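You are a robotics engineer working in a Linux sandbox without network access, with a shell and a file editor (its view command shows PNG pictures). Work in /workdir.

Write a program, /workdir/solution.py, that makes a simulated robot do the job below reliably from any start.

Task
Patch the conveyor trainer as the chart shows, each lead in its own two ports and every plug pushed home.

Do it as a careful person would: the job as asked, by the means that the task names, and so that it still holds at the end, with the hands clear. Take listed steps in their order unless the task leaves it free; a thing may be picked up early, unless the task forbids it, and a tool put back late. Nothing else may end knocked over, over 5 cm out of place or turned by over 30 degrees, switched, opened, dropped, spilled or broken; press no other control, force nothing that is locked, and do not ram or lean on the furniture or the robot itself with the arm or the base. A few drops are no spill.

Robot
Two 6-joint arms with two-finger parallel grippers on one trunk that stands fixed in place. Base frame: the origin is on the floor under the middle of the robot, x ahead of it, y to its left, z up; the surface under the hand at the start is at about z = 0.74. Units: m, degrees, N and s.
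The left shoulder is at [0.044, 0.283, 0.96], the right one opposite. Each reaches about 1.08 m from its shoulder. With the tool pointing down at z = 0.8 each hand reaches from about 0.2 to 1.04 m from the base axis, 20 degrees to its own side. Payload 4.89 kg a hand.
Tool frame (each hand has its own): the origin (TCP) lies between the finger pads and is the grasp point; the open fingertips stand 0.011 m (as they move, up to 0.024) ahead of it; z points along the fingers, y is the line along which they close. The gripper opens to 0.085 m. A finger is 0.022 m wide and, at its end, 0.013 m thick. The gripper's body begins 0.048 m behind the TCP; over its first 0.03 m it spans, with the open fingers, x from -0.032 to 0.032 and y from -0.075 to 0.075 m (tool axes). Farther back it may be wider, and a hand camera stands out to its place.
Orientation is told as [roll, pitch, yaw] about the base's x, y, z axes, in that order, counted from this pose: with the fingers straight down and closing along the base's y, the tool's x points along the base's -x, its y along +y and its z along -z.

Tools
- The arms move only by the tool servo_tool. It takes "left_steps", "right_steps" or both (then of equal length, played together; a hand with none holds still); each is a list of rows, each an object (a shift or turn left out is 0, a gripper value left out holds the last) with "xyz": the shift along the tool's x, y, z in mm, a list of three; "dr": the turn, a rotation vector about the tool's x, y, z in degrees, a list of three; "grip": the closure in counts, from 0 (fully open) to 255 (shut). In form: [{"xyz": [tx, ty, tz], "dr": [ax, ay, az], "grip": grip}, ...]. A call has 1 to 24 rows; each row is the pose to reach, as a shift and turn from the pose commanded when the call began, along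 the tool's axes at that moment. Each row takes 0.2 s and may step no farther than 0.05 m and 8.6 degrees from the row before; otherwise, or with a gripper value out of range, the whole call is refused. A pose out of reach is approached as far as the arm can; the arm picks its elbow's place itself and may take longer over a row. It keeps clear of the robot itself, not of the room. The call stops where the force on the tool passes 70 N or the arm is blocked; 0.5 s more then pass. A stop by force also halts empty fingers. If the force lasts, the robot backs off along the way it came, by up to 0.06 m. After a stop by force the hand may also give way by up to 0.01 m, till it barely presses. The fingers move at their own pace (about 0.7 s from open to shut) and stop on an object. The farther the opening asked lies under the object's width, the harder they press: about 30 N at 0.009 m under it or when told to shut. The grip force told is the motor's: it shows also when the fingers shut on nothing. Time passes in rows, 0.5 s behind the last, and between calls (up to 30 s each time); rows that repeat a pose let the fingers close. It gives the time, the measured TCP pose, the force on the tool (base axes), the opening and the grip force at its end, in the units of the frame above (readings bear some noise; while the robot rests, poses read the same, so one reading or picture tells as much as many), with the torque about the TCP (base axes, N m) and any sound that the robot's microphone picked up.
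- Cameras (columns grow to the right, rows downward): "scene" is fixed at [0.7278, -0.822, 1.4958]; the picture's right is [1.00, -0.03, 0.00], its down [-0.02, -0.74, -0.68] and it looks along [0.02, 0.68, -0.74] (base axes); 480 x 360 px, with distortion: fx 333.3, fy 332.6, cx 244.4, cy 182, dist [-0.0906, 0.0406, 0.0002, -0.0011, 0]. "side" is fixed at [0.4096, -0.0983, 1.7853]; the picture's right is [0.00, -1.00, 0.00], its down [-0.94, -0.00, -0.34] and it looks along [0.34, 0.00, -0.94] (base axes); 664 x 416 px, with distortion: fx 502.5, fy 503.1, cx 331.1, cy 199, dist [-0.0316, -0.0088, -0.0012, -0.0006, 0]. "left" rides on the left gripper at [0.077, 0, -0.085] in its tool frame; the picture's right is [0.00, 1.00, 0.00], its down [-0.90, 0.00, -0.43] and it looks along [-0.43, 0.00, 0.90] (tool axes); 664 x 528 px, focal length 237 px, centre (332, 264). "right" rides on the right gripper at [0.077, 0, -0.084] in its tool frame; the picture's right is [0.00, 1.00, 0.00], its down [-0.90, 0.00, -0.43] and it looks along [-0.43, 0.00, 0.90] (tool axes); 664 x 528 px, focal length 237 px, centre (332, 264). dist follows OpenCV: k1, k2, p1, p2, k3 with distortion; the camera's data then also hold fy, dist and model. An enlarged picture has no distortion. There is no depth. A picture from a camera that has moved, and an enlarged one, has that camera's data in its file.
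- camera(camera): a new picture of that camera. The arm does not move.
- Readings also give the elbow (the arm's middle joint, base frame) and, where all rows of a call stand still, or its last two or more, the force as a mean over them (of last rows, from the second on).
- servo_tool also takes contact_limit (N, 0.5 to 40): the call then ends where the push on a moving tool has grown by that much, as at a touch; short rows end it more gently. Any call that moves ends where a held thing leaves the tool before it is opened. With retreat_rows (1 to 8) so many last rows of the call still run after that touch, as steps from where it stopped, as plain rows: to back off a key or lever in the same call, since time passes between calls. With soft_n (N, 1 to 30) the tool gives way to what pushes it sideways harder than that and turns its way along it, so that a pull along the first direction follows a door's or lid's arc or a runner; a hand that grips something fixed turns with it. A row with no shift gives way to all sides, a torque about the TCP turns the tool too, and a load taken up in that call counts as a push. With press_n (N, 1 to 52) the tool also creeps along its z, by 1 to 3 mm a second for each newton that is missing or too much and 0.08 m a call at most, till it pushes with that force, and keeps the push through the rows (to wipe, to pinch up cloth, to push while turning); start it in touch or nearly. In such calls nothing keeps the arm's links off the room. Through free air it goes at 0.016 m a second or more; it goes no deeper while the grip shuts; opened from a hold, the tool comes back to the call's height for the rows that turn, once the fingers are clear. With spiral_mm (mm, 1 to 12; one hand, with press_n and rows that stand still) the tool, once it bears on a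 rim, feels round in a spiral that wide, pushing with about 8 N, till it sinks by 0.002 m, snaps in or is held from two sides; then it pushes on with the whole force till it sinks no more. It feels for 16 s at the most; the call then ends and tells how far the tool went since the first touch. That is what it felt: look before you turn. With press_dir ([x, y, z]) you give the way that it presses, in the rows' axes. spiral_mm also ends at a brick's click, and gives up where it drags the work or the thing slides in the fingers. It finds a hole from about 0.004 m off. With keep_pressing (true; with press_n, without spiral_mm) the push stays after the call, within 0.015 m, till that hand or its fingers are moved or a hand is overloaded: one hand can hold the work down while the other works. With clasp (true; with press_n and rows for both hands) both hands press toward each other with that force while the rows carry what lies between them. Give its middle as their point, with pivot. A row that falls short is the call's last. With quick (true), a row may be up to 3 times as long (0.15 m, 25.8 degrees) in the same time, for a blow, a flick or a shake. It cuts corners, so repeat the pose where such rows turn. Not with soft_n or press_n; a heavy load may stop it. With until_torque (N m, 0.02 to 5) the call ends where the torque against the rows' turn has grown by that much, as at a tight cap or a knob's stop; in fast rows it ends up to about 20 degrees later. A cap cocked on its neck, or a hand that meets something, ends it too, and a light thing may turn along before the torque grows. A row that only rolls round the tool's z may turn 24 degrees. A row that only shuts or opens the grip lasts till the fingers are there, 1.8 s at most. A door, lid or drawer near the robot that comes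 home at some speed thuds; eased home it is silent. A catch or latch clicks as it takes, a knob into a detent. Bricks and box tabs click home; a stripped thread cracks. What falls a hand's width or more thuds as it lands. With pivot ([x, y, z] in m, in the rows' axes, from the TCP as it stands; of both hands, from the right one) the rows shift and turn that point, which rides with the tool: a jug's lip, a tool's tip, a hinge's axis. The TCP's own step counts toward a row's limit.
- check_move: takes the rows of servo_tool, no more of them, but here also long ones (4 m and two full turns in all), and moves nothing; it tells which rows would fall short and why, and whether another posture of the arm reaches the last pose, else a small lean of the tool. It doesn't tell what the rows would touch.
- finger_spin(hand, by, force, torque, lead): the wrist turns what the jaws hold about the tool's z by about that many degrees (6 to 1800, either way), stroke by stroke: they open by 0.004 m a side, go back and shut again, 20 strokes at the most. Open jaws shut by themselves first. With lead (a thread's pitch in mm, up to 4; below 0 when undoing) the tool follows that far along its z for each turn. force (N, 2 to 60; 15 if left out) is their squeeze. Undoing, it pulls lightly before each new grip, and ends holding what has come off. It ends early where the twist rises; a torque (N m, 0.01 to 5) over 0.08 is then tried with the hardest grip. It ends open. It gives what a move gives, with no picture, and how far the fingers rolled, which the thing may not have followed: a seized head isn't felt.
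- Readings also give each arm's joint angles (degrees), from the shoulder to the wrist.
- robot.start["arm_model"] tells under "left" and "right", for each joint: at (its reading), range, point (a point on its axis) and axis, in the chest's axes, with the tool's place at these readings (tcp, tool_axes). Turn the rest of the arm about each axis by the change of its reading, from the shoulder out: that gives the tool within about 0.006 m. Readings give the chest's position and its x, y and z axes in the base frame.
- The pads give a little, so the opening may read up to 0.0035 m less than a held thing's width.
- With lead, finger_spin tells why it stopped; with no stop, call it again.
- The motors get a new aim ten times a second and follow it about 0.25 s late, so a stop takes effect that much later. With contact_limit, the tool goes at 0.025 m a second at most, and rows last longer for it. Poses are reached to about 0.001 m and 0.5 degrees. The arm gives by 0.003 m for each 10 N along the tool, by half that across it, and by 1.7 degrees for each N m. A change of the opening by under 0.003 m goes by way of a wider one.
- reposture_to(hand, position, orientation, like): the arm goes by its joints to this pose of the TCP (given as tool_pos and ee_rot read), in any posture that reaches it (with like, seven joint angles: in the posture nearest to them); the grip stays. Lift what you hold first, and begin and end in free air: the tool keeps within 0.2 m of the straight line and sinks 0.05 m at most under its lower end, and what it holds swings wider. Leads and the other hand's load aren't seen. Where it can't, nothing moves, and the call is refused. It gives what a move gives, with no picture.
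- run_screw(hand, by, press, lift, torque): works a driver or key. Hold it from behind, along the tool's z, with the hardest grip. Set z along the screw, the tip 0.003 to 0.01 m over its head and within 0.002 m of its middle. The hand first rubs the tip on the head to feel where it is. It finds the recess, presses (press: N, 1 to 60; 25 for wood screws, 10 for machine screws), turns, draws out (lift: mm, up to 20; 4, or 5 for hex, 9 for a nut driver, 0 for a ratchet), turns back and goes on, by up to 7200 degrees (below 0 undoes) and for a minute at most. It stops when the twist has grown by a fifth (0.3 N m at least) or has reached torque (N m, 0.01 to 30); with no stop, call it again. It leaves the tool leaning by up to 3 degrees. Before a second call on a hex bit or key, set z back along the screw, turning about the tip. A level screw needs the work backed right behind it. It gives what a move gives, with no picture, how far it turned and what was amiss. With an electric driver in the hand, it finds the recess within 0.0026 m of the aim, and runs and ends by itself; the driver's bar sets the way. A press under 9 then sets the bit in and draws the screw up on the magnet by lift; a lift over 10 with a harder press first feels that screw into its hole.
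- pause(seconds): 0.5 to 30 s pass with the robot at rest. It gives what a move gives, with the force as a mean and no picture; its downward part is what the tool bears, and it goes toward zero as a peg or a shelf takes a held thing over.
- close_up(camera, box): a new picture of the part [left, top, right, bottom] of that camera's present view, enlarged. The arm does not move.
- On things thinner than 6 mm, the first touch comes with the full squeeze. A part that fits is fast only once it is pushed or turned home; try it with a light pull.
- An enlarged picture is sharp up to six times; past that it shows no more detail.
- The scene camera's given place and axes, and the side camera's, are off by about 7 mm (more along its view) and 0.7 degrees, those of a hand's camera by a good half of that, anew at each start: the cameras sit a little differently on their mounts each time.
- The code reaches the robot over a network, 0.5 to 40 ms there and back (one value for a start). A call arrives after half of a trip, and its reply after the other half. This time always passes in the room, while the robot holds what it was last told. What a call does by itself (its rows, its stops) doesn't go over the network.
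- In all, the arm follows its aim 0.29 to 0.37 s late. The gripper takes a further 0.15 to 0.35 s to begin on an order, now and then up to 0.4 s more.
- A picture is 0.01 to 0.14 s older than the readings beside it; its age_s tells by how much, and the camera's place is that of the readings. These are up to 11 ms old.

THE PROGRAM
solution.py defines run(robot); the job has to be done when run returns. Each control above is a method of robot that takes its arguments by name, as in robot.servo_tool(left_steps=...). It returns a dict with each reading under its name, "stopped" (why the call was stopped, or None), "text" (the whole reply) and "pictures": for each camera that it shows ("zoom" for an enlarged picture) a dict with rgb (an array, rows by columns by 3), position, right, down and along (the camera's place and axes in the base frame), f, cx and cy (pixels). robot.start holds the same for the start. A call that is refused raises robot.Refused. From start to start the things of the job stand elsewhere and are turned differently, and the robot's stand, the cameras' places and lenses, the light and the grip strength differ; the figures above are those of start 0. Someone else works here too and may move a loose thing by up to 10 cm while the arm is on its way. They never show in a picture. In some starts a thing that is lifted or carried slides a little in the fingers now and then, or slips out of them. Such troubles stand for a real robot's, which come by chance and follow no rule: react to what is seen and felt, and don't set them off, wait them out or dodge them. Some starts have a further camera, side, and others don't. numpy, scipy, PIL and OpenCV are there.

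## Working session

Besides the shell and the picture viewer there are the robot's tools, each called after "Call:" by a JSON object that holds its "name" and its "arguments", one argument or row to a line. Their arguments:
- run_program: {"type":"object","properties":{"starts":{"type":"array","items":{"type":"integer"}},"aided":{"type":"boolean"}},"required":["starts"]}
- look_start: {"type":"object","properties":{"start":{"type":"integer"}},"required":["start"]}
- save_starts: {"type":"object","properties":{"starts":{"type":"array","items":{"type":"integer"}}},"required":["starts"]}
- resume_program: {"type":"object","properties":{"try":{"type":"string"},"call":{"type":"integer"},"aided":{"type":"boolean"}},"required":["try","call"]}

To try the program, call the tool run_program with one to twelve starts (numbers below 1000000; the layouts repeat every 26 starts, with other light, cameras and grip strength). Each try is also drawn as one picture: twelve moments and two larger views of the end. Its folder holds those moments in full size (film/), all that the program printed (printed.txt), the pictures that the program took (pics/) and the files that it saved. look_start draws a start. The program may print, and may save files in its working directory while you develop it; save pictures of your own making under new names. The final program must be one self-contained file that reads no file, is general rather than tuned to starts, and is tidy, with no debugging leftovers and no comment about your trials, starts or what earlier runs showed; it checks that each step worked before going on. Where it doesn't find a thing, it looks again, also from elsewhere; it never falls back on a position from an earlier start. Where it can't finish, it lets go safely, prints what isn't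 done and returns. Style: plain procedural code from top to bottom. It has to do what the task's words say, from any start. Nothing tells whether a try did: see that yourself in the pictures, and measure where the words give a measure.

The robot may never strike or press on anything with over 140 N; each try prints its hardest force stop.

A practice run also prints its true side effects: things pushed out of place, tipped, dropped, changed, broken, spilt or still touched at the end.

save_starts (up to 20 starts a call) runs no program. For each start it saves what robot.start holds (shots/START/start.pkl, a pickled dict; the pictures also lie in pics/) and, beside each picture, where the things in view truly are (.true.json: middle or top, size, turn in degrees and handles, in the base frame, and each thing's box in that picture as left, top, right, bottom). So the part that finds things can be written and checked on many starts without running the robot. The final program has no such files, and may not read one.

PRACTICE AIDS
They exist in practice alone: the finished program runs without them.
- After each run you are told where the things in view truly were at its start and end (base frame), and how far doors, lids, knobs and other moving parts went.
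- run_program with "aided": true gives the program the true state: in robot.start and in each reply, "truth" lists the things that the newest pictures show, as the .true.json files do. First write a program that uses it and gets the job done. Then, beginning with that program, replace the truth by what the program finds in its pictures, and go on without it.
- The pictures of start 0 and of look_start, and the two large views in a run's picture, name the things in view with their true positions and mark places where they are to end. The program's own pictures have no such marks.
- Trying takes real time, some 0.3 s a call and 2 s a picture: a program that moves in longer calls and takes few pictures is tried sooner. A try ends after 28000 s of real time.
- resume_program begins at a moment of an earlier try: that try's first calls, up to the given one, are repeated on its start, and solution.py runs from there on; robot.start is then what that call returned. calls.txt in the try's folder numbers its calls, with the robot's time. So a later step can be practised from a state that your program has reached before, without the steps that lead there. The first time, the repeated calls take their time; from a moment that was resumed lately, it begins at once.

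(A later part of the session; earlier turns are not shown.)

```bash
cd /workdir && sed -n 840,1242p dev/core.py
```

```text
        room = min(slack(hand, home), slack(hand, shifted(home, 0.05 * UP)))
        if room > 0:
            hard, soft = clearance(home, port)
            if hard > 0.002:
                options.append((3 * soft + 10 * max(0.025 - room, 0) + abs(azimuth - easy) / 400, azimuth))
    return min(options, key=lambda option: option[0])


def usual_hold(port, angle=40):
    place, azimuth, lean = grasp_pose(standing(port), angle, 180)
    return in_tool(standing(port), place, attitude(azimuth, lean))


def best_hand(port):
    """The cost, azimuth and hand of the best way to a port."""
    return min((plan_insertion(hand, usual_hold(port), port) + (hand,) for hand in HANDS), key=lambda way: way[0])


def crowding(views, colour, plug):
    """How much other leads lie where the fingers have to go beside a plug."""
    ahead = heading(azimuth_of(plug.axis))
    centre = middle(plug) - 0.005 * ahead
    centre[2] = floor_under(centre) + 0.004
    cover = covered(views, grid(centre, ahead, np.cross(UP, ahead), 18, 50, 0.001), colour)
    return min((cover[:, :18].sum() + cover[:, 32:].sum()) / 60, 1.5)


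def plan_grasp(colour, plug, port):
    """The cheapest way to take a plug, for the port or only to lay it down better; None where there is none."""
    options, azimuth = [], azimuth_of(plug.axis)
    detour = min(best_hand(port)[0], 1) + 0.4
    burden = (crowding([fit.view for fit in plug.fits], colour, plug)
              + 0.4 * sum(np.linalg.norm(middle(plug) - place) < 0.015 for place in S.failures))
    for hand in HANDS:
        for angle in (35, 40, 45, 50, 55, 60, 70, 80, 90):
            pose = grasp_pose(plug, angle, azimuth)
            room = min(slack(hand, pose), slack(hand, shifted(pose, 0.1 * UP)))
            hard, soft = clearance(pose)
            if room > 0 and hard > 0.003:
                cost = (burden + 3 * soft + 10 * max(0.025 - room, 0) + 15 * max(0.012 - hard, 0)
                        + abs(angle - (40 if port >= 5 else 48)) / 150)
                held = in_tool(plug, pose[0], attitude(*pose[1:]))
                onward = plan_insertion(hand, held, port)[0] if angle <= 60 else np.inf
                options.append(SimpleNamespace(cost=cost + min(onward, detour), direct=onward < detour,
                                               hand=hand, angle=angle, azimuth=azimuth, plug=plug))
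    return min(options, key=lambda option: option.cost, default=None)


def choose_grasp(colour, port, again):
    """Find and measure the lead's loose plugs, the most promising first. Returns the plan for the best."""
    leads, plans, real = [], [], 0
    for plug in survey(colour, again)[:5]:
        plan = plan_grasp(colour, plug, port)
        hand = plan.hand if plan else max(HANDS, key=lambda h: SIDE[h] * plug.face[1])
        leads.append((min(plan.cost if plan else 9, 1) + 8 * max(0.8 - plug.score, 0), hand, plug))
    for promise, hand, rough in sorted(leads, key=lambda lead: lead[0]):
        if real == len(missing(colour)) or any(plan.cost < promise + 0.3 for plan in plans):
            break
        park(OTHER[hand])
        plug = measure_plug(hand, colour, rough)
        if plug.score > (0.7 if colour == "white" else 0.5):
            real += 1
            plans += [plan for plan in [plan_grasp(colour, plug, port)] if plan]
    return min(plans, key=lambda plan: plan.cost, default=None)


def landing_place(colour, port, bearing):
    """A free spot in front of the trainer for the other end of a lead that goes to this port."""
    def cost(b):
        spot = port_place(port) + 0.19 * heading(b)
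        spot[2] = S.table + 0.004
        return 6 * covered(S.survey, grid(spot, heading(0), heading(90), 20, 20, 0.003), colour).mean() + abs(b - bearing) / 80

    return port_place(port) + 0.205 * heading(min(np.arange(bearing - 15, bearing + 16, 5), key=cost))


def resting_place(hand, colour, held, port):
    """Where to lay the held plug so that it lies free and can be taken for the port: its tip and azimuth."""
    tied = [p for p in S.chart[colour] if p in S.seated]
    if tied:
        spots = [(port_place(tied[0]) + heading(b) * (0.21 if tied[0] >= 5 else 0.17), b) for b in range(150, 211, 10)]
    else:
        spots = [(S.box + S.box_axes @ [x, y, 0], b) for b in (90, 270)
                 for x in (-0.13, -0.155, -0.18, -0.205) for y in np.arange(-0.45, 0.46, 0.075)]
    taker, options = best_hand(port)[2], []
    for tip, azimuth in spots:
        tip[2] = S.table + RADIUS
        ahead = heading(azimuth)
        pose = holding_pose(held, tip, azimuth, min(90, grasp_angle(held) + 52))
        ends = [SimpleNamespace(face=tip - PIN * ahead, axis=ahead)]
        if not tied:
            ends.append(SimpleNamespace(face=tip - (CABLE + 2 * (BODY + SLEEVE)) * ahead, axis=-ahead))
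        room = max(slack(taker, grasp_pose(end, 40, azimuth_of(end.axis))) for end in ends)
        if min(slack(hand, pose), slack(hand, shifted(pose, 0.1 * UP))) > 0.004 and clearance(pose)[0] > 0.002:
            strip = grid((ends[0].face + ends[-1].face) / 2 - 0.01 * ahead, ahead, np.cross(UP, ahead),
                         16 if tied else 90, 16, 0.004)
            options.append((10 * covered(S.survey, strip, colour).mean() + 10 * max(0.06 - room, 0)
                            + abs(to_box(tip)[0] + 0.165) + 0.2 * abs(strip[..., 1].mean())
                            + S.random.uniform(0, 0.02), tip, azimuth))
    if not options:
        raise Setback(f"there is no place to lay the {colour} plug")
    return min(options, key=lambda option: option[0])[1:]


# ---------------------------------------------------------------- handling

def pick(colour, plan):
    """Take a plug. Returns its pose in tool axes and whether the pads have all of its width."""
    hand, plug = plan.hand, plan.plug
    park(OTHER[hand])
    pose = grasp_pose(plug, plan.angle, plan.azimuth)
    away = unit(UP + unit(np.cross(attitude(*pose[1:])[:, 1], plug.axis)))
    fly(hand, shifted(pose, 0.11 * away), NARROW)
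    travel(hand, shifted(pose, 0.035 * away), step=0.02)
    near = fit_view(look(hand, middle(plug), 0.09), colour, plug, 0.003, 0.08, (0.003, 0.0015, 0.0007))
    if plug.fits:
        plug = triangulate(plug.fits + [near], [0.001] * len(plug.fits) + [0.0002])
        if plug.score < 0.4:
            raise Setback(f"the {colour} plug is no longer where it was")
        pose = grasp_pose(plug, plan.angle, unwrapped(azimuth_of(plug.axis), plan.azimuth))
    S.failures.append(middle(plug))
    travel(hand, shifted(pose, 0.017 * away), step=0.01)
    move(hand, pose, step=0.005, contact_limit=3)
    short = (where(hand)[0] - pose[0]) @ away
    note2(short)
    if short > 0.0065:
        raise Setback(f"the fingers met something {1000 * short:.0f} mm short of the {colour} plug")
    if short > 0.0028:
        move(hand, shifted(where(hand), 0.001 * away))
    held = in_tool(plug, *tool(hand))
    width = set_grip(hand, SHUT)
    if not 0.0095 < width < 0.0138:
        raise Setback(f"the fingers closed to {1000 * width:.1f} mm on the {colour} plug")
    S.held = SimpleNamespace(hand=hand, colour=colour, plug=held)
    travel(hand, shifted(where(hand), 0.035 * UP), step=0.01)
    return held, short <= 0.0028 and width > 0.0108


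def hang_over(hand, held, spot, azimuth):
    """Lift a loose lead clear of the table and lower it till its free plug stands on that spot."""
    (place, turned, _), pin = where(hand), tool(hand)[1] @ held.axis
    hang = np.array([*(spot + 0.07 * heading(azimuth))[:2], S.table + 0.26])
    risen = np.array([min(place[0] - 0.1 * pin[0], S.box[0]), place[1] - 0.1 * pin[1], hang[2] + 0.03])
    front = np.array([min(hang[0], risen[0]), risen[1], hang[2]])
    tilt = np.clip(np.degrees(np.arccos(-pin[2])), 20, 60)
    travel(hand, holding_pose(held, risen, turned, tilt), step=0.02, contact_limit=TUG)
    travel(hand, holding_pose(held, front, (turned + azimuth) / 2, min(tilt, 35)),
           holding_pose(held, hang, azimuth, 20), step=0.025)
    spy()
    travel(hand, holding_pose(held, hang - 0.07 * UP, azimuth, 20), step=0.012)
    spy()


def lay_down(hand, colour, held, port):
    """Lay the held plug flat on a free part of the table and let go."""
    tip, azimuth = resting_place(hand, colour, held, port)
    tilt = min(90, grasp_angle(held) + 52)
    if len(missing(colour)) == 1:
        travel(hand, holding_pose(held, tip - 0.05 * heading(azimuth) + 0.075 * UP, azimuth, tilt / 2), step=0.02)
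    else:
        hang_over(hand, held, tip - (CABLE + 0.05) * heading(azimuth), azimuth)
    travel(hand, holding_pose(held, tip + 0.025 * UP, azimuth, tilt), step=0.02)
    move(hand, holding_pose(held, tip - 0.001 * UP, azimuth, tilt), step=0.005, contact_limit=2)
    let_go(hand)
    spy()


def let_go(hand):
    """Open the fingers a little and draw them back along their own line."""
    set_grip(hand, AJAR)
    S.held = None
    pose = where(hand)
    back = shifted(pose, -0.05 * attitude(*pose[1:])[:, 2] if pose[2] > 0 else 0.04 * UP)
    move(hand, back, shifted(back, 0.05 * heading(pose[1]) * (pose[2] > 0) + 0.1 * UP), step=0.02)


def carry(hand, colour, held, port):
    """Bring the held plug upright to its port, low, so that its cable stays stretched out behind it."""
    azimuth = plan_insertion(hand, held, port)[1]
    target = port_place(port)
    if azimuth is None:
        raise Setback("the port can't be reached with this grasp")
    if len(missing(colour)) == 2:
        blocked = port - 5 in S.seated
        bearing = azimuth + 60 * SIDE[hand] if blocked else np.clip(azimuth + 75 * SIDE[hand], 165, 195)
        hang_over(hand, held, landing_place(colour, port, bearing), azimuth)
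        entry = target + 0.07 * heading(azimuth + 30 * SIDE[hand]) + 0.05 * UP
    else:
        entry = target + 0.07 * heading(azimuth) + 0.035 * UP
    travel(hand, holding_pose(held, entry, azimuth), step=0.015, contact_limit=TUG)
    spy()
    travel(hand, holding_pose(held, target + 0.02 * heading(azimuth) + 0.02 * UP, azimuth), step=0.012)


def side_view(hand, target, again):
    """A low view of the fingers of that hand from the other hand's camera."""
    other, sideways = OTHER[hand], where(hand)[1] + 90 * SIDE[hand]
    poses = [viewing_pose(target, sideways - SIDE[hand] * swing, lean, distance, 0)
             for swing in (20, 35, 5, 48) for lean, distance in ((52, 0.3), (48, 0.38))]
    poses = [pose for pose in poses if is_free(other, pose)]
    poses = [pose for pose in poses if in_sight(eye_at(pose), target - PIN * UP)] or poses
    if not poses:
        return None
    pose = poses[2 * again % len(poses)]
    if np.linalg.norm(pose[0] - where(other)[0]) > 0.015:
        fly(other, pose)
    return look(other, target, 0.12)


def aim(hand, colour, held, port, again):
    """Hold the plug just over its port and see how it sits in the fingers.

    Returns its pose in tool axes, the hand's azimuth, and how far the port lies from where the readings put it.
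    """
    for turn_no in range(again, again + 4):
        azimuth = plan_insertion(hand, held, port)[1]
        if azimuth is None:
            raise Setback(f"the {colour} plug has turned too far in the fingers")
        travel(hand, holding_pose(held, port_place(port) + 0.013 * UP, azimuth), step=0.008)
        side = side_view(hand, port_place(port) + (0.013 + PIN) * UP, turn_no)
        own = look(hand, port_place(port) + (0.008 + PIN) * UP, 0.11)
        shift = align(own, port)
        if side is None:
            break
        align(side, port)
        place, axes = tool(hand)
        park(OTHER[hand])
        seen = fit_held(side, colour, place + shift, axes, held)
        note(own, side, colour, held, seen, shift)
        if seen.score > 0.09:
            settled = abs(grasp_angle(seen) - grasp_angle(held)) < 7 and np.linalg.norm(seen.face - held.face) < 0.007
            held = S.held.plug = seen
            if settled:
                break
    return held, azimuth, -shift


def note(*a):
    pass


def note2(*a):
    pass


def spy():
    pass


def press(hand, force, **options):
    """Push straight down. Returns whether the plug was heard to snap home."""
    down = (tool(hand)[1].T @ -UP).tolist()
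    return "snap" in servo(hand, [{"xyz": [0, 0, 0]}] * 4, press_n=force, press_dir=down, **options)["text"]


def pin_depth(hand, held, mouth):
    place, axes = tool(hand)
    return mouth[2] - (place + axes @ (held.face + PIN * held.axis))[2]


def insert(hand, colour, held, port):
    """Push the held plug home in its port and let go."""
    for again in range(4):
        held, azimuth, shift = aim(hand, colour, held, port, again)
        mouth = port_place(port) + shift
        travel(hand, holding_pose(held, mouth + 0.009 * UP, azimuth), holding_pose(held, mouth + 0.002 * UP, azimuth),
               step=0.004)
        home = press(hand, 16, spiral_mm=4)
        if not home and pin_depth(hand, held, mouth) > 0.005:
            home = press(hand, 24) or pin_depth(hand, held, mouth) > PIN - 0.001
        pin_depth(hand, held, mouth)
        if home:
            S.seated[port] = colour
            let_go(hand)
            return
        lifted = shifted(where(hand), 0.03 * UP)
        travel(hand, lifted, shifted(lifted, 0.025 * heading(azimuth)), step=0.008)
    raise Setback(f"the {colour} plug did not go in")


def take_standing(colour, port, height):
    """Take a plug that stands in a port and draw it out."""
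    _, azimuth, hand = best_hand(port)
    if azimuth is None:
        raise Setback(f"the {colour} plug can't be reached in its port")
    plug = standing(port, height)
    plug.fits = []
    held, _ = pick(colour, SimpleNamespace(hand=hand, plug=plug, angle=40, azimuth=azimuth))
    del S.seated[port]
    return hand, held


def patch_end(colour, again):
    """Bring one more plug of a lead into its port, or at least into a better place."""
    port = max(missing(colour))
    plan = choose_grasp(colour, port, again)
    if plan is None:
        raise Setback(f"no loose {colour} plug can be taken")
    held, firm = pick(colour, plan)
    if plan.direct and firm:
        carry(plan.hand, colour, held, port)
        insert(plan.hand, colour, held, port)
    else:
        lay_down(plan.hand, colour, held, port)


def clear_hands():
    """Lay down what a hand still holds, and lift both hands out of the work."""
    if S.held and S.reading[S.held.hand + "_gripper_width"] > 0.008:
        try:
            lay_down(S.held.hand, S.held.colour, S.held.plug, max(S.chart[S.held.colour]))
        except Setback:
            if S.held:
                move(S.held.hand, shifted(where(S.held.hand), -0.3 * UP), step=0.01, contact_limit=3)
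    S.held = None
    for hand in HANDS:
        if where(hand)[0][2] < S.table + 0.12:
            let_go(hand)
        park(hand)


def inspect():
    """Look at every plug that should stand in a port. Returns how far each stands proud; None where none is seen."""
    heights = dict.fromkeys(S.seated)
    for hand, azimuth, lean in (("left", 160, 42), ("right", 200, 42), ("left", 125, 35), ("right", 235, 35)):
        doubtful = [port for port, height in heights.items() if height is None or height > PROUD]
        if doubtful:
            park(OTHER[hand])
            fly(hand, viewing_pose(S.box, azimuth, lean, 0.34, 10))
        for port in doubtful:
            height = standing_height(look(hand, port_place(port) + 0.015 * UP, 0.1), S.seated[port], port)
            if height is not None:
                heights[port] = height if heights[port] is None else min(height, heights[port])
    return heights


def reseat(port, height):
    """Draw a plug out of its port and plug it in anew; a loose other end is laid out afresh on the way."""
    colour = S.seated[port]
    hand, held = take_standing(colour, port, height)
    if len(missing(colour)) == 2:
        carry(hand, colour, held, port)
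    insert(hand, colour, held, port)


def attempt(step, *arguments):
    """Try a step. Returns whether it worked; if not, the hands are cleared."""
    try:
        step(*arguments)
        return True
    except Setback as why:
        print(f"Setback: {why}.")
        clear_hands()
        return False


def patch_lead(colour):
    setbacks = 0
    for _ in range(9):
        if missing(colour) and setbacks < 5 and not attempt(patch_end, colour, S.setbacks + setbacks):
            setbacks += 1
            if setbacks % 3 == 0 and len(missing(colour)) == 1:
                attempt(reseat, next(port for port in S.chart[colour] if port in S.seated), 0.0)
    S.setbacks += setbacks


def study_scene():
    S.chart = read_chart(find_trainer())


def patch_all():
    """Patch every lead, look the work over and mend it. Returns the ports that aren't done."""
    for mend in (True, True, False):
        for colour in S.chart:
            patch_lead(colour)
        heights = inspect()
        proud = {port: height for port, height in heights.items() if height is not None and height > PROUD}
        S.seated = {port: colour for port, colour in S.seated.items() if heights[port] is not None}
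        if len(S.seated) == len(PORTS) and not proud:
            break
        for port in proud if mend else ():
            attempt(reseat, port, proud[port])
    return [port for port in range(len(PORTS)) if port in proud or port not in S.seated]


def run(robot):
    S.robot, S.reading, S.random = robot, robot.start, np.random.default_rng(0)
    S.table, S.box, S.held, S.chart, S.seated, S.failures, S.setbacks = 0.74, None, None, {}, {}, [], 0
    S.azimuth = dict.fromkeys(HANDS, 180.0)
    S.mount = {hand: np.zeros(6) for hand in HANDS}
    S.balance = {hand: np.ones(3, np.float32) for hand in HANDS}
    S.lens = {hand: dict(f=p["f"], centre=np.array([p["cx"], p["cy"]]), size=np.array(p["rgb"].shape[1::-1]))
              for hand, p in robot.start["pictures"].items() if hand in HANDS}
    if not any(attempt(study_scene) for _ in range(3)):
        print("Not done: nothing is patched.")
        return
    undone = patch_all()
    clear_hands()
    for colour, ports in S.chart.items():
        if set(ports) & set(undone):
            print(f"Not done: the {colour} lead is not home in both of its ports.")
    if not undone:
        print("All leads are patched as the chart shows.")
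```

```bash
cd /workdir && cat dev/hooks.py; cat tmp/ed.py; cat tmp/v.py; cat dev/build.sh; ls runs | tail -30
```

```text
# ================= development hooks
import pickle as _pk, time as _time, os as _os
np.set_printoptions(precision=4, suppress=True, linewidth=220)
_D = SimpleNamespace(views=[], truth=None, n=0, ev=[])
_LOG = open('log.txt', 'w'); _print = print
def print(*a, **k):
    _print(*a, file=_LOG, flush=True)
    if str(a[0]).startswith(('Setback', 'Not done', 'All leads', 'seated', '  LAY')): _print(*[str(x)[:110] for x in a], f'[{_D.n}]')
class _Rob:
    def __init__(s, r): s._r = r; s.start = r.start; s.Refused = r.Refused
    def __getattr__(s, k):
        f = getattr(s._r, k)
        def g(**kw):
            r = f(**kw); _D.n += 1
            if 'truth' in r: _D.truth = r['truth']
            if k in ('servo_tool', 'pause'):
                ex = [l for l in r['text'].split('\n') if not l.startswith(('left_', 'right_', 'chest', 't:', 'left joints', 'right joints'))]
                ex = [e.replace('the force on the tool changed by as much as was asked', 'TOUCH').replace('it sank and bears again, or is held from two sides', 'SANK').split('; the commanded')[0].replace(' tool went since the first touch', ' went') for e in ex]
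                if ex: print(f'   [{_D.n} t={r["t"]}]', [e[:150] for e in ex])
            return r
        return g
def _fmt(p): return f"c={(p.face - 0.0115 * p.axis).round(3)} az={azimuth_of(p.axis):.0f} tilt={np.degrees(np.arccos(np.clip(-p.axis[2],-1,1))):.1f} s={getattr(p, 'score', 0):.2f}"
def _true(colour, p):
    T = [t for t in (_D.truth or []) if t['name'] == colour + ' plug']
    if not T: return ''
    c = p.face - 0.0115 * p.axis; t = min(T, key=lambda t: np.linalg.norm(c - t['centre']))
    return f" | err {(1000 * (c - t['centre'])).round(1)} tilt {t['tilt']}"
def _wrap(name, after=None, before=None):
    if name not in globals(): return
    f = globals()[name]
    def g(*a, **k):
        if before: before(*a, **k)
        r = f(*a, **k)
        if after: after(r, *a, **k)
        return r
    globals()[name] = g
def _look(v, *a, **k):
    v.n = _D.n; v.truth = _D.truth; v.idx = len(_D.views)
    d = dict(vars(v)); d['rgb'] = cv2.imencode('.png', v.rgb.astype(np.uint8))[1]; d['tints'] = {}
    d['state'] = {k: (dict(x) if isinstance(x, dict) else list(x) if isinstance(x, list) else x) for k, x in vars(S).items() if k not in ('robot', 'reading', 'random', 'survey', 'held')}
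    _D.views.append(d)
_wrap('look', _look)
_wrap('adjust', lambda r, v: print('adjust', round(r, 3), [len(x.ports) for x in v], S.box, round(azimuth_of(S.box_axes[:, 0]), 2), {h: (1000 * m).round(1) for h, m in S.mount.items()}))
_wrap('survey', lambda r, c, a: [print(f'  spot v{p.view.idx}', c, _fmt(p), _true(c, p)) for p in r[:5] if _VERB])
def _meas(r, h, c, p):
    fits = getattr(r, 'fits', [r]); _D.ev.append(('measure', [f.view.idx for f in fits], c, p.face, p.axis))
    print(f'  measure v{fits[0].view.idx}', h, c, _fmt(r), [round(float(f.score), 2) for f in fits], _true(c, r))
_wrap('measure_plug', _meas)
def note(own, side, c, g, r, shift):
    h = own.hand; p, R = tool(h); w = SimpleNamespace(face=p + shift + R @ r.face, axis=R @ r.axis, score=r.score)
    _D.ev.append(('held', own.idx, c, g.face, g.axis, side.idx, h))
    print(f'  held v{side.idx}', c, f's={r.score:.2f} ports {own.port_match:.2f} {side.port_match:.2f}', _true(c, w), f'| d {(1000 * (r.face - g.face)).round(1)} ang {grasp_angle(g):.1f}->{grasp_angle(r):.1f} shift {(1000 * shift).round(1)} az {where(h)[1]:.0f}')
_wrap('pick', lambda r, c, p: print('  picked firm', r[1], 'w', S.reading[p.hand + '_gripper_width'], 'short', round(1000 * _D.short, 1)),
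      lambda c, p: print(f'  pick v{len(_D.views)} call {_D.n}', p.hand, 'angle', p.angle, 'az', round(p.azimuth), 'cost', round(getattr(p, 'cost', -1), 2), 'direct', getattr(p, 'direct', None), 'crowd', round(float(crowding([f.view for f in p.plug.fits], c, p.plug)), 2) if p.plug.fits else None))
_wrap('pin_depth', lambda r, *a: print('  depth', round(1000 * r, 1)))
_wrap('lay_down', None, lambda *a: print('  LAY DOWN call', _D.n))
_wrap('landing_place', lambda r, c, p, b: print('  landing', r[:2].round(3), 'bearing', b, round(azimuth_of(r - port_place(p)))))
_wrap('standing_height', lambda r, v, c, p: (_D.ev.append(('stand', v.idx, c, p)), print(f'  stand v{v.idx}', c, p, r if r is None else round(1000 * r, 1), 'match', round(v.match, 2), round(v.port_match, 2))))
_wrap('patch_end', None, lambda c, *a: print('==', c, 'call', _D.n, 't', S.reading['t']))
_wrap('decipher', lambda r, *a: print('chart', round(float(r[0]), 2), r[1]))
_wrap('reseat', None, lambda *a: print('  LAY: RESEAT', a))
def note2(short): _D.short = short
_VERB = False
_SPY = False
def spy():
    if _SPY: S.robot.close_up(camera='side', box=[150, 20, 520, 300])
_run = run
def run(robot):
    t0 = _time.time()
    try: _run(_Rob(robot))
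    finally:
        _pk.dump((_D.views, _D.ev), open('log.pkl', 'wb')); print('seated', len(S.seated), 'real', round(_time.time() - t0), 'cpu', round(_time.process_time()))
import re
s=open('dev/core.py').read()
def rep(a,b):
    global s
    assert s.count(a)==1,(s.count(a),a)
    s=s.replace(a,b)
def repfn(name,new):
    global s
    m=re.search(r'^def '+name+r'\(.*?(?=^\n\n\S|\Z)',s,re.S|re.M)
    assert m,name
    s=s[:m.start()]+new.strip('\n')+'\n'+s[m.end():]
import sys; sys.path.insert(0,'dev')
from ana import *
# v.py cols run:idx,idx ...
cols=int(sys.argv[1]); ims=[]
for a in sys.argv[2:]:
    r,ii=a.split(':'); views,ev=load(r)
    for i in ii.split(','):
        v=view(views,int(i)); ims.append(label(bgr(v)[::-1,::-1].copy(),r[-7:]+' '+i))
montage(ims,cols)
cat /workdir/dev/core.py /workdir/dev/hooks.py > /workdir/solution.py; python3 -m py_compile /workdir/solution.py
015_start2
015_start3
015_start5
015_start8
016_start3
017_start3
018_start3
019_start3
020_start3
021_start3
022_start10
022_start11
022_start12
022_start13
022_start4
022_start6
022_start7
022_start9
023_start14
023_start15
023_start16
023_start17
023_start18
023_start19
023_start20
023_start21
023_start22
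023_start23
023_start24
023_start25
```

```bash
cd /workdir && for s in 16 24; do echo "#### $s"; grep -v "stand v" runs/023_start$s/log.txt | cut -c1-230 | tail -n 60; done
```

```text
#### 16
  pick v53 call 171 left angle 40 az 268 cost 0.01 direct True crowd 0.0
  picked firm True w 0.0119 short 1.2
  landing [ 0.672 -0.153] bearing 195.0 195
  held v54 green s=0.23 ports 0.91 0.92  | err [-1.4 -0.3  0.2] tilt 3 | d [ 2.4  0.  -0.2] ang 40.0->43.2 shift [-0.7 -0.2 -0.4] az 125
   [190 t=411.9] ['the left went: [-0.0002, 0.0007, -0.0068]', 'heard: snap', 'stopped in row 4 (left hand): SANK']
  depth 13.5
== green call 192 t 415.6
  measure v58 right green c=[ 0.693 -0.162  0.75 ] az=164 tilt=70.7 s=0.84 [0.89, 0.84]  | err [-0.3 -0.1 -0.4] tilt 70
  pick v60 call 201 right angle 50 az 164 cost 0.03 direct True crowd 0.0
  picked firm True w 0.013 short -1.5
  held v61 green s=0.29 ports 0.93 0.75  | err [-0.7 -0.4  0.4] tilt 1 | d [ 1.   0.  -0.7] ang 49.8->50.4 shift [-0.3  0.2 -0.7] az 185
   [217 t=461.8] ['the right went: [-0.001, 0.0001, -0.0065]', 'heard: snap', 'stopped in row 4 (right hand): SANK']
  depth 14.7
== yellow call 219 t 465.5
  measure v65 left yellow c=[ 0.621 -0.024  0.746] az=270 tilt=90.0 s=0.89 [0.89, 0.89]  | err [ 0.6 -0.1  0.2] tilt 90
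  pick v67 call 228 left angle 40 az 270 cost 0.01 direct True crowd 0.0
  picked firm True w 0.012 short 2.0
  landing [ 0.672 -0.089] bearing 195.0 195
  held v68 yellow s=0.32 ports 0.92 0.91  | err [-0.9 -0.9  1.6] tilt 1 | d [ 0.2  0.  -0.1] ang 39.7->40.4 shift [-0.2 -1.1  1.5] az 125
   [247 t=534.4] ['the left went: [-0.0006, 0.0004, -0.0067]', 'heard: snap', 'stopped in row 4 (left hand): SANK']
  depth 11.6
== yellow call 249 t 537.9
  measure v72 right yellow c=[ 0.692 -0.094  0.749] az=163 tilt=70.8 s=0.87 [0.89, 0.87]  | err [-0.5  1.2 -0.5] tilt 71
  pick v74 call 258 right angle 50 az 163 cost 0.03 direct True crowd 0.0
  picked firm True w 0.0121 short 0.5
  held v75 yellow s=0.33 ports 0.90 0.79  | err [-0.3 -0.6 -0. ] tilt 1 | d [0.9 0.  0.3] ang 50.0->51.5 shift [ 0.1 -0.8  0. ] az 185
   [274 t=585.1] ['the right went: [-0.0012, -0.0005, -0.0128]', 'heard: snap', 'stopped in row 4 (right hand): SANK']
  depth 12.9
== red call 276 t 588.9
  measure v79 right red c=[ 0.712 -0.476  0.746] az=266 tilt=90.1 s=0.89 [0.89, 0.89]  | err [0.2 1.5 0.1] tilt 90
  pick v81 call 285 right angle 40 az 266 cost 0.03 direct True crowd 0.0
  picked firm True w 0.0123 short 1.8
  landing [ 0.666 -0.246] bearing 185.0 185
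  held v82 red s=0.30 ports 0.93 0.79  | err [-0.  -0.7 -0.4] tilt 1 | d [2.2 0.  0.1] ang 39.8->39.9 shift [-0.6 -0.1 -0.5] az 245
   [304 t=657.8] ['the right went: [-0.0004, -0.0006, -0.0067]', 'heard: snap', 'stopped in row 4 (right hand): SANK']
  depth 14.1
== red call 306 t 661.6
  measure v86 right red c=[ 0.694 -0.238  0.748] az=216 tilt=78.5 s=0.87 [0.88, 0.87]  | err [-0.2  0.7 -0.7] tilt 78
  pick v88 call 315 right angle 50 az 216 cost 0.03 direct True crowd 0.0
  picked firm True w 0.0127 short 1.6
  held v89 red s=0.26 ports 0.93 0.82  | err [-0.5 -0.9  0.7] tilt 1 | d [ 1.6  0.  -1.4] ang 50.2->50.9 shift [-0.1 -0.8 -0.5] az 185
   [331 t=710.4] ['the right went: [-0.0007, -0.0001, -0.0064]', 'heard: snap', 'stopped in row 4 (right hand): SANK']
  depth 13.7
== blue call 333 t 714.1
  measure v93 left blue c=[ 0.647 -0.393  0.746] az=271 tilt=90.4 s=0.88 [0.89, 0.88]  | err [ 1.1 -1.   0.1] tilt 90
  pick v95 call 342 left angle 40 az 271 cost 0.04 direct True crowd 0.0
  picked firm True w 0.0119 short 0.3
  landing [0.666 0.046] bearing 175.0 175
  held v96 blue s=0.40 ports 0.92 0.82  | err [-0.3 -0.4  0.4] tilt 0 | d [-0.1  0.   0.2] ang 40.0->40.4 shift [-0.3  0.3 -0.8] az 115
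   [363 t=794.2] ['the left went: [-0.0003, 0.0011, -0.0066]', 'heard: snap', 'stopped in row 4 (left hand): SANK']
  depth 14.2
== blue call 365 t 798.0
  measure v100 right blue c=[0.692 0.02  0.749] az=140 tilt=75.4 s=0.89 [0.89, 0.89]  | err [ 0.6  0.6 -0.2] tilt 75
  pick v102 call 374 left angle 50 az 140 cost 0.03 direct True crowd 0.0
  picked firm True w 0.0119 short -1.1
  held v103 blue s=0.34 ports 0.93 0.71  | err [-0.9  0.2  0.9] tilt 0 | d [ 0.9  0.  -0. ] ang 50.1->51.1 shift [-0.3 -1.  -0.3] az 174
   [391 t=849.0] ['the left went: [-0.0007, -0.0002, -0.0063]', 'heard: snap', 'stopped in row 4 (left hand): SANK']
  depth 14.0
All leads are patched as the chart shows.
seated 10 real 1063 cpu 57
#### 24
  held v37 green s=0.26 ports 0.88 0.91  | err [0.7 0.1 0.2] tilt 1 | d [1.  0.  0.7] ang 44.6->45.7 shift [0.2 0.  0.1] az 125
   [128 t=280.8] ['the left went: [-0.0007, 0.0004, -0.0065]', 'heard: snap', 'stopped in row 4 (left hand): SANK']
  depth 13.0
== green call 130 t 284.3
  measure v41 right green c=[ 0.744 -0.128  0.749] az=151 tilt=75.2 s=0.89 [0.89, 0.89]  | err [0.8 0.4 0.9] tilt 77
  pick v43 call 139 right angle 50 az 151 cost 0.03 direct True crowd 0.0
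  picked firm True w 0.0118 short -0.6
  held v44 green s=0.38 ports 0.94 0.77  | err [-0.2 -0.7  1.1] tilt 2 | d [-0.4  0.   2. ] ang 50.0->51.7 shift [ 0.1 -0.8  0. ] az 185
   [155 t=329.7] ['the right went: [-0.0012, -0.0001, -0.0067]', 'heard: snap', 'stopped in row 4 (right hand): SANK']
  depth 13.3
== yellow call 157 t 333.4
  measure v48 left yellow c=[0.747 0.049 0.746] az=279 tilt=90.5 s=0.89 [0.89, 0.89]  | err [ 0.7 -0.1  0.3] tilt 90
  pick v50 call 166 left angle 40 az 279 cost 0.01 direct True crowd 0.0
  picked firm True w 0.0121 short 1.4
  landing [ 0.723 -0.089] bearing 195.0 195
  held v51 yellow s=0.36 ports 0.91 0.87  | err [ 0.2 -0.4  0.5] tilt 1 | d [-1.5  0.   0.9] ang 39.9->40.0 shift [ 0.2 -0.2  0.5] az 125
   [185 t=403.0] ['the left went: [-0.0008, 0.0004, -0.0066]', 'heard: snap', 'stopped in row 4 (left hand): SANK']
  depth 12.6
== yellow call 187 t 406.8
  measure v55 right yellow c=[ 0.74  -0.078  0.749] az=158 tilt=71.5 s=0.87 [0.89, 0.87]  | err [0.6 0.5 0.5] tilt 71
  pick v57 call 196 right angle 50 az 158 cost 0.43 direct True crowd 0.0
  picked firm True w 0.0119 short -0.6
  held v58 yellow s=0.28 ports 0.93 0.83  | err [ 0.6 -0.3  0.1] tilt 0 | d [-0.4  0.   0.5] ang 49.8->51.3 shift [ 0.1 -0.2  0.2] az 185
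   [212 t=453.8] ['the right went: [-0.0006, 0.0001, -0.0065]', 'heard: snap', 'stopped in row 4 (right hand): SANK']
  depth 13.0
== red call 214 t 457.5
  measure v62 right red c=[ 0.767 -0.173  0.746] az=95 tilt=90.3 s=0.89 [0.89, 0.89]  | err [0.8 1.1 0.1] tilt 90
  pick v64 call 223 right angle 60 az 95 cost 0.28 direct True crowd 0.0
  picked firm True w 0.0126 short 1.4
  landing [ 0.717 -0.246] bearing 185.0 185
  held v65 red s=0.42 ports 0.81 0.34  | err [1.3 0.1 0.9] tilt 1 | d [-0.6  0.   1.1] ang 60.1->60.3 shift [-0.  -0.1 -0.4] az 245
   [242 t=529.5] ['the right went: [0.0009, -0.0007, -0.0139]', 'heard: snap', 'stopped in row 4 (right hand): SANK']
  depth 13.4
== red call 244 t 533.3
  measure v69 right red c=[ 0.748 -0.239  0.75 ] az=227 tilt=71.2 s=0.81 [0.89, 0.81]  | err [-1.1  0.7  0.6] tilt 71
  pick v71 call 253 right angle 50 az 227 cost 0.03 direct True crowd 0.0
  picked firm True w 0.0121 short 1.6
  held v72 red s=0.32 ports 0.96 0.80  | err [ 0.1 -0.5  0.2] tilt 0 | d [ 0.6  0.  -0.7] ang 49.8->50.8 shift [-0.1 -0.7 -0.4] az 185
   [269 t=581.0] ['the right went: [-0.0008, 0.0001, -0.0062]', 'heard: snap', 'stopped in row 4 (right hand): SANK']
  depth 12.4
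== blue call 271 t 584.7
  measure v76 left blue c=[ 0.659 -0.032  0.746] az=91 tilt=90.0 s=0.89 [0.89, 0.89]  | err [ 0.6 -1.3  0.1] tilt 90
  pick v78 call 280 left angle 50 az 91 cost 0.09 direct True crowd 0.0
   [285 t=604.0] ['stopped in row 4 (left hand): TOUCH']
  picked firm True w 0.0124 short -0.7
  landing [0.717 0.045] bearing 175.0 175
  held v79 blue s=0.33 ports 0.83 0.90  | err [0.5 0.1 0.5] tilt 0 | d [-0.2  0.   1.6] ang 49.9->51.5 shift [-1.  -0.  -1.1] az 115
   [299 t=664.1] ['the left went: [0.002, -0.0018, -0.0057]']
  depth 12.9
   [300 t=665.6] ['heard: snap']
  depth 16.0
== blue call 302 t 670.2
  measure v83 right blue c=[0.743 0.012 0.748] az=141 tilt=78.8 s=0.89 [0.89, 0.89]  | err [0.4 0.1 0.3] tilt 79
  pick v85 call 311 right angle 50 az 141 cost 0.03 direct True crowd 0.0
  picked firm True w 0.0124 short 0.6
  held v86 blue s=0.30 ports 0.93 0.81  | err [ 0.4 -0.6 -0. ] tilt 1 | d [0.2 0.  0.6] ang 50.2->51.3 shift [-0.4  0.2 -1. ] az 185
   [327 t=716.6] ['the right went: [-0.001, -0.0001, -0.0066]', 'heard: snap', 'stopped in row 4 (right hand): SANK']
  depth 11.7
All leads are patched as the chart shows.
seated 10 real 956 cpu 48
```

```bash
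cd /workdir && for s in 18 22; do echo "#### $s"; grep -B6 -A8 "left the tool" runs/023_start$s/log.txt | cut -c1-230 ; done; grep -c Setback runs/02[23]_start*/log.txt
```

```text
#### 18
  measure v12 left white c=[0.719 0.298 0.746] az=94 tilt=90.7 s=1.00 [1.0, 1.0]  | err [-0.5 -0.   0.2] tilt 90
  measure v14 right white c=[0.747 0.003 0.746] az=274 tilt=90.4 s=1.00 [1.0, 1.0]  | err [ 2.   1.2 -0.1] tilt 90
  pick v16 call 36 left angle 40 az 94 cost 1.51 direct True crowd 1.5
   [42 t=73.5] ['stopped in row 4 (left hand): TOUCH']
  picked firm False w 0.0001 short 4.1
  LAY DOWN call 45
   [46 t=78.3] ['stopped in row 1 (left hand): the held thing left the tool']
Setback: the left hand did not arrive (stopped in row 1 (left hand): the held thing left the tool; the commanded pose is now the measured one).
== white call 49 t 85.4
  measure v19 left white c=[0.716 0.3   0.746] az=96 tilt=90.1 s=1.00 [1.0, 1.0]  | err [-1.3 -0.2 -0.1] tilt 90
  measure v21 right white c=[0.745 0.004 0.746] az=275 tilt=90.3 s=1.00 [1.0, 1.0]  | err [0.2 0.  0. ] tilt 90
  pick v23 call 63 left angle 40 az 96 cost 1.91 direct True crowd 1.5
   [69 t=122.5] ['stopped in row 4 (left hand): TOUCH']
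  picked firm False w 0.0118 short 4.0
  LAY DOWN call 72
   [78 t=152.8] ['stopped in row 6 (left hand): TOUCH']
#### 22
   [278 t=610.5] ['stopped in row 6 (right hand): TOUCH']
== blue call 280 t 613.9
  measure v75 left blue c=[ 0.687 -0.124  0.749] az=275 tilt=71.5 s=0.89 [0.89, 0.89]  | err [ 1.5 -0.4  0.4] tilt 71
  pick v77 call 289 left angle 40 az 275 cost 0.04 direct True crowd 0.0
  picked firm True w 0.012 short 0.4
  landing [0.673 0.181] bearing 165.0 165
   [297 t=643.7] ['stopped in row 5 (left hand): the held thing left the tool']
Setback: the left hand did not arrive (stopped in row 5 (left hand): the held thing left the tool; the commanded pose is now the measured one).
== blue call 298 t 648.5
  measure v80 left blue c=[0.683 0.168 0.746] az=87 tilt=90.0 s=0.89 [0.89, 0.89]  | err [0.  0.1 0.1] tilt 90
  pick v82 call 307 left angle 40 az 87 cost 0.04 direct True crowd 0.0
  picked firm True w 0.0035 short 0.2
  landing [0.666 0.146] bearing 175.0 175
   [315 t=678.1] ['stopped in row 1 (left hand): the held thing left the tool']
Setback: the left hand did not arrive (stopped in row 1 (left hand): the held thing left the tool; the commanded pose is now the measured one).
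== blue call 318 t 685.5
  measure v85 left blue c=[0.69  0.17  0.746] az=83 tilt=90.5 s=0.89 [0.89, 0.89]  | err [ 0.8 -1.2  0.3] tilt 90
  pick v87 call 327 left angle 45 az 83 cost 0.47 direct True crowd 0.0
  picked firm True w 0.012 short -1.2
  landing [0.666 0.146] bearing 175.0 175
  held v88 blue s=0.38 ports 0.89 0.88  | err [-0.1 -0.3  0.2] tilt 1 | d [-1.2  0.   1.9] ang 45.2->45.3 shift [-0.6 -0.2 -0.2] az 115
   [346 t=752.4] ['the left went: [-0.0007, 0.0008, -0.0066]', 'heard: snap', 'stopped in row 4 (left hand): SANK']
  depth 13.5
runs/022_start10/log.txt:0
runs/022_start11/log.txt:0
runs/022_start12/log.txt:0
runs/022_start13/log.txt:1
runs/022_start4/log.txt:1
runs/022_start6/log.txt:1
runs/022_start7/log.txt:0
runs/022_start9/log.txt:0
runs/023_start14/log.txt:1
runs/023_start15/log.txt:0
runs/023_start16/log.txt:3
runs/023_start17/log.txt:0
runs/023_start18/log.txt:1
runs/023_start19/log.txt:0
runs/023_start20/log.txt:0
runs/023_start21/log.txt:0
runs/023_start22/log.txt:2
runs/023_start23/log.txt:0
runs/023_start24/log.txt:2
runs/023_start25/log.txt:0
```

```bash
cd /workdir && head -n 48 runs/023_start16/log.txt | cut -c1-250; echo; echo '######## 24'; head -n 36 runs/023_start24/log.txt | cut -c1-250
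```

```text
adjust 0.036 [10, 8, 10, 10, 10, 10, 10, 9] [ 0.8393 -0.1     0.7765] 359.85 {'left': array([-5.9,  3.7,  6.6, -1.1,  0.1,  4.5]), 'right': array([ 0.9, -0.7, -4.3, -2.7,  3.6, -0.1])}
chart 0.95 {'yellow': [0, 6], 'blue': [1, 5], 'green': [3, 7], 'red': [2, 9], 'white': [4, 8]}
== white call 22 t 39.6
  measure v12 left white c=[0.771 0.308 0.746] az=80 tilt=90.6 s=1.00 [1.0, 1.0]  | err [-0.4  0.8  0.3] tilt 90
  pick v14 call 31 left angle 40 az 80 cost 0.01 direct True crowd 0.0
  picked firm True w 0.0123 short 0.2
  landing [ 0.672 -0.217] bearing 195.0 195
  held v15 white s=0.12 ports 0.91 0.92  | err [-0.7  0.1  0.4] tilt 0 | d [0.3 0.  2.2] ang 40.1->40.0 shift [-0.7 -0.1 -0.5] az 125
   [51 t=112.0] ['the left went: [-0.0005, 0.0008, -0.0067]', 'heard: snap', 'stopped in row 4 (left hand): SANK']
  depth 14.6
== white call 53 t 115.7
  measure v19 right white c=[ 0.691 -0.207  0.75 ] az=156 tilt=71.2 s=0.95 [0.99, 0.95]  | err [0.2 0.1 0.6] tilt 72
  pick v21 call 62 right angle 50 az 156 cost 0.03 direct True crowd 0.0
  picked firm True w 0.0118 short -0.0
   [76 t=159.8] ['stopped in row 16 (right hand): the held thing left the tool']
  held v22 white s=0.27 ports 0.91 0.78  | err [-64.4 -64.6  27. ] tilt 1 | d [ 5.1  0.  -9.3] ang 49.8->97.6 shift [ 0.1 -0.   0.4] az 185
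Setback: the white plug has turned too far in the fingers.
== white call 80 t 167.9
  measure v26 right white c=[ 0.786 -0.296  0.748] az=186 tilt=82.5 s=0.71 [0.71, 1.0]  | err [-0.8 -1.  -0.4] tilt 82
Setback: no loose white plug can be taken.
== white call 90 t 191.9
  measure v30 right white c=[ 0.786 -0.304  0.744] az=213 tilt=60.5 s=0.31 [0.31]  | err [-0.7 -8.6 -3.8] tilt 82
  measure v32 right white c=[ 0.909 -0.237  0.775] az=79 tilt=80.3 s=0.36 [0.36]  | err [ 38.2 -72.6 -12.7] tilt 1
  measure v33 right white c=[ 0.854 -0.252  0.783] az=276 tilt=86.5 s=0.56 [0.61, 0.56]  | err [67.1 42.7 34.9] tilt 82
  measure v35 right white c=[0.854 0.053 0.783] az=84 tilt=86.5 s=0.57 [0.57, 0.6]  | err [-16.6 216.8  -5. ] tilt 1
  measure v37 right white c=[0.78  0.052 0.783] az=85 tilt=88.4 s=0.61 [0.61, 0.7]  | err [-90.9 216.4  -5.4] tilt 1
Setback: no loose white plug can be taken.
  LAY: RESEAT (8, 0.0)
  pick v39 call 114 left angle 40 az 125 cost -1 direct None crowd None
   [121 t=241.6] ['heard: pop']
  picked firm True w 0.012 short -1.6
  landing [ 0.672 -0.217] bearing 195.0 195
  held v40 white s=0.13 ports 0.92 0.92  | err [-1.6 -0.2  0.9] tilt 1 | d [ 0.5  0.  -0.9] ang 40.1->37.8 shift [-1.  -0.8  0.3] az 125
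   [133 t=280.0] ['the left went: [-0.0004, 0.0007, -0.0064]', 'heard: snap', 'stopped in row 4 (left hand): SANK']
  depth 13.5
== white call 135 t 283.7
  measure v44 right white c=[ 0.697 -0.208  0.75 ] az=167 tilt=68.4 s=0.95 [0.99, 0.95]  | err [-0.   0.4  0.3] tilt 69
  pick v46 call 144 right angle 50 az 167 cost 0.43 direct True crowd 0.0
  picked firm True w 0.0125 short 1.5
  held v47 white s=0.24 ports 0.90 0.77  | err [-0.8 -0.   0.4] tilt 1 | d [ 0.8  0.  -1.3] ang 50.1->51.0 shift [-0.  -0.1 -0. ] az 185
   [160 t=340.1] ['the right went: [-0.0002, -0.0005, -0.007]', 'heard: snap', 'stopped in row 4 (right hand): SANK']
  depth 14.1
== green call 162 t 343.9
  measure v51 left green c=[ 0.676 -0.024  0.746] az=268 tilt=90.2 s=0.89 [0.89, 0.89]  | err [-0.  -0.   0.1] tilt 90
  pick v53 call 171 left angle 40 az 268 cost 0.01 direct True crowd 0.0
  picked firm True w 0.0119 short 1.2
  landing [ 0.672 -0.153] bearing 195.0 195
  held v54 green s=0.23 ports 0.91 0.92  | err [-1.4 -0.3  0.2] tilt 3 | d [ 2.4  0.  -0.2] ang 40.0->43.2 shift [-0.7 -0.2 -0.4] az 125

######## 24
adjust 0.045 [10, 8, 9, 10, 10, 10, 10, 9] [ 0.8898 -0.1004  0.7765] 0.05 {'left': array([-0.4,  0.2,  0.6, -4.6, -8.4, -4.6]), 'right': array([ 0.1, -1.8, -5.9, -1.8,  1.9,  0.3])}
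chart 0.97 {'yellow': [0, 6], 'blue': [1, 5], 'green': [3, 7], 'red': [2, 9], 'white': [4, 8]}
== white call 22 t 39.5
  measure v12 right white c=[0.77  0.27  0.746] az=92 tilt=90.5 s=1.00 [1.0, 1.0]  | err [-0.2  0.7  0.3] tilt 90
  pick v14 call 31 right angle 40 az 92 cost 0.01 direct True crowd 0.0
  picked firm True w 0.0121 short 0.2
  landing [ 0.743 -0.062] bearing 165.0 150
  held v15 white s=0.19 ports 0.96 0.83  | err [ 0.5 -0.9  1.1] tilt 0 | d [-0.5  0.   0.8] ang 40.2->39.7 shift [ 0.9 -0.6 -0. ] az 235
   [51 t=120.2] ['the right went: [-0.0006, -0.0011, -0.0066]', 'heard: snap', 'stopped in row 4 (right hand): SANK']
  depth 13.4
== white call 53 t 124.0
Setback: the white plug is out of sight.
== white call 59 t 135.6
Setback: the white plug is out of sight.
== white call 65 t 148.7
  measure v24 right white c=[ 0.955 -0.217  0.794] az=71 tilt=69.9 s=0.39 [0.39]  | err [ 33.8 -53.4   5.6] tilt 1
  measure v25 right white c=[ 0.905 -0.25   0.782] az=275 tilt=89.8 s=0.56 [0.63, 0.56]  | err [-16.  -85.9  -5.8] tilt 1
  measure v27 right white c=[ 0.748 -0.069  0.749] az=172 tilt=73.7 s=0.97 [0.97, 0.97]  | err [-1.   1.  -2.6] tilt 74
  pick v29 call 82 right angle 50 az 172 cost 0.5 direct True crowd 0.47
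  picked firm True w 0.0125 short 1.8
  held v30 white s=0.27 ports 0.92 0.84  | err [ 0.  -0.7  0.3] tilt 1 | d [ 1.2  0.  -1.7] ang 50.1->50.8 shift [ 0.2 -1.8  0. ] az 185
   [98 t=212.9] ['the right went: [-0.0005, -0.0002, -0.0063]', 'heard: snap', 'stopped in row 4 (right hand): SANK']
  depth 12.9
== green call 100 t 217.1
  measure v34 left green c=[0.794 0.139 0.746] az=81 tilt=89.2 s=0.89 [0.89, 0.89]  | err [ 1.5 -1.   0.1] tilt 90
  pick v36 call 109 left angle 45 az 81 cost 0.06 direct True crowd 0.0
  picked firm True w 0.0117 short 1.4
  landing [ 0.719 -0.136] bearing 195.0 190
  held v37 green s=0.26 ports 0.88 0.91  | err [0.7 0.1 0.2] tilt 1 | d [1.  0.  0.7] ang 44.6->45.7 shift [0.2 0.  0.1] az 125
   [128 t=280.8] ['the left went: [-0.0007, 0.0004, -0.0065]', 'heard: snap', 'stopped in row 4 (left hand): SANK']
  depth 13.0
== green call 130 t 284.3
  measure v41 right green c=[ 0.744 -0.128  0.749] az=151 tilt=75.2 s=0.89 [0.89, 0.89]  | err [0.8 0.4 0.9] tilt 77
  pick v43 call 139 right angle 50 az 151 cost 0.03 direct True crowd 0.0
  picked firm True w 0.0118 short -0.6
  held v44 green s=0.38 ports 0.94 0.77  | err [-0.2 -0.7  1.1] tilt 2 | d [-0.4  0.   2. ] ang 50.0->51.7 shift [ 0.1 -0.8  0. ] az 185
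```

```bash
cd /workdir && cat dev/ana.py | head -60; python3 tmp/v.py 2 023_start24:17,18,19,20 && cp tmp/m.png tmp/m1.png
```

```text
import sys,glob,pickle,cv2,numpy as np
sys.path.insert(0,'/workdir/dev')
import core as C
from types import SimpleNamespace
np.set_printoptions(precision=4, suppress=True, linewidth=220)
def load(run):
    d=glob.glob(f'/workdir/runs/{run}*')[0]
    views,ev=pickle.load(open(d+'/log.pkl','rb'))
    return views,ev
def view(views,i):
    d=dict(views[i]); d['rgb']=cv2.imdecode(d['rgb'],1).astype(np.float32); d['tints']={}
    st=d.pop('state'); 
    for k,x in st.items(): setattr(C.S,k,x)
    C.S.random=np.random.default_rng(0)
    return SimpleNamespace(**d)
def bgr(v,gain=1.0): return np.ascontiguousarray(np.clip(v.rgb*gain,0,255).astype(np.uint8)[...,::-1])
def draw(im,v,face,axis,col=(255,0,255),**k):
    p,n=C.outline(v,face[None],axis[None],C.WHOLE_OUTLINE)
    for q in C.project(v,p[0]): cv2.circle(im,(int(q[0]*16),int(q[1]*16)),32,col,-1,cv2.LINE_AA,4)
def montage(ims,cols=3,name='/workdir/tmp/m.png',W=None):
    W=W or 1680//cols; H=int(W*max(i.shape[0]/i.shape[1] for i in ims)); out=[]
    for im in ims:
        k=min(W/im.shape[1],H/im.shape[0]); im=cv2.resize(im,None,fx=k,fy=k,interpolation=cv2.INTER_AREA)
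        o=np.zeros((H,W,3),np.uint8); o[:im.shape[0],:im.shape[1]]=im[:H,:W]; out.append(o)
    while len(out)%cols: out.append(np.zeros((H,W,3),np.uint8))
    cv2.imwrite(name,np.vstack([np.hstack(out[i:i+cols]) for i in range(0,len(out),cols)]))
def label(im,t): cv2.putText(im,str(t),(4,24),0,0.8,(255,0,255),2); return im
```

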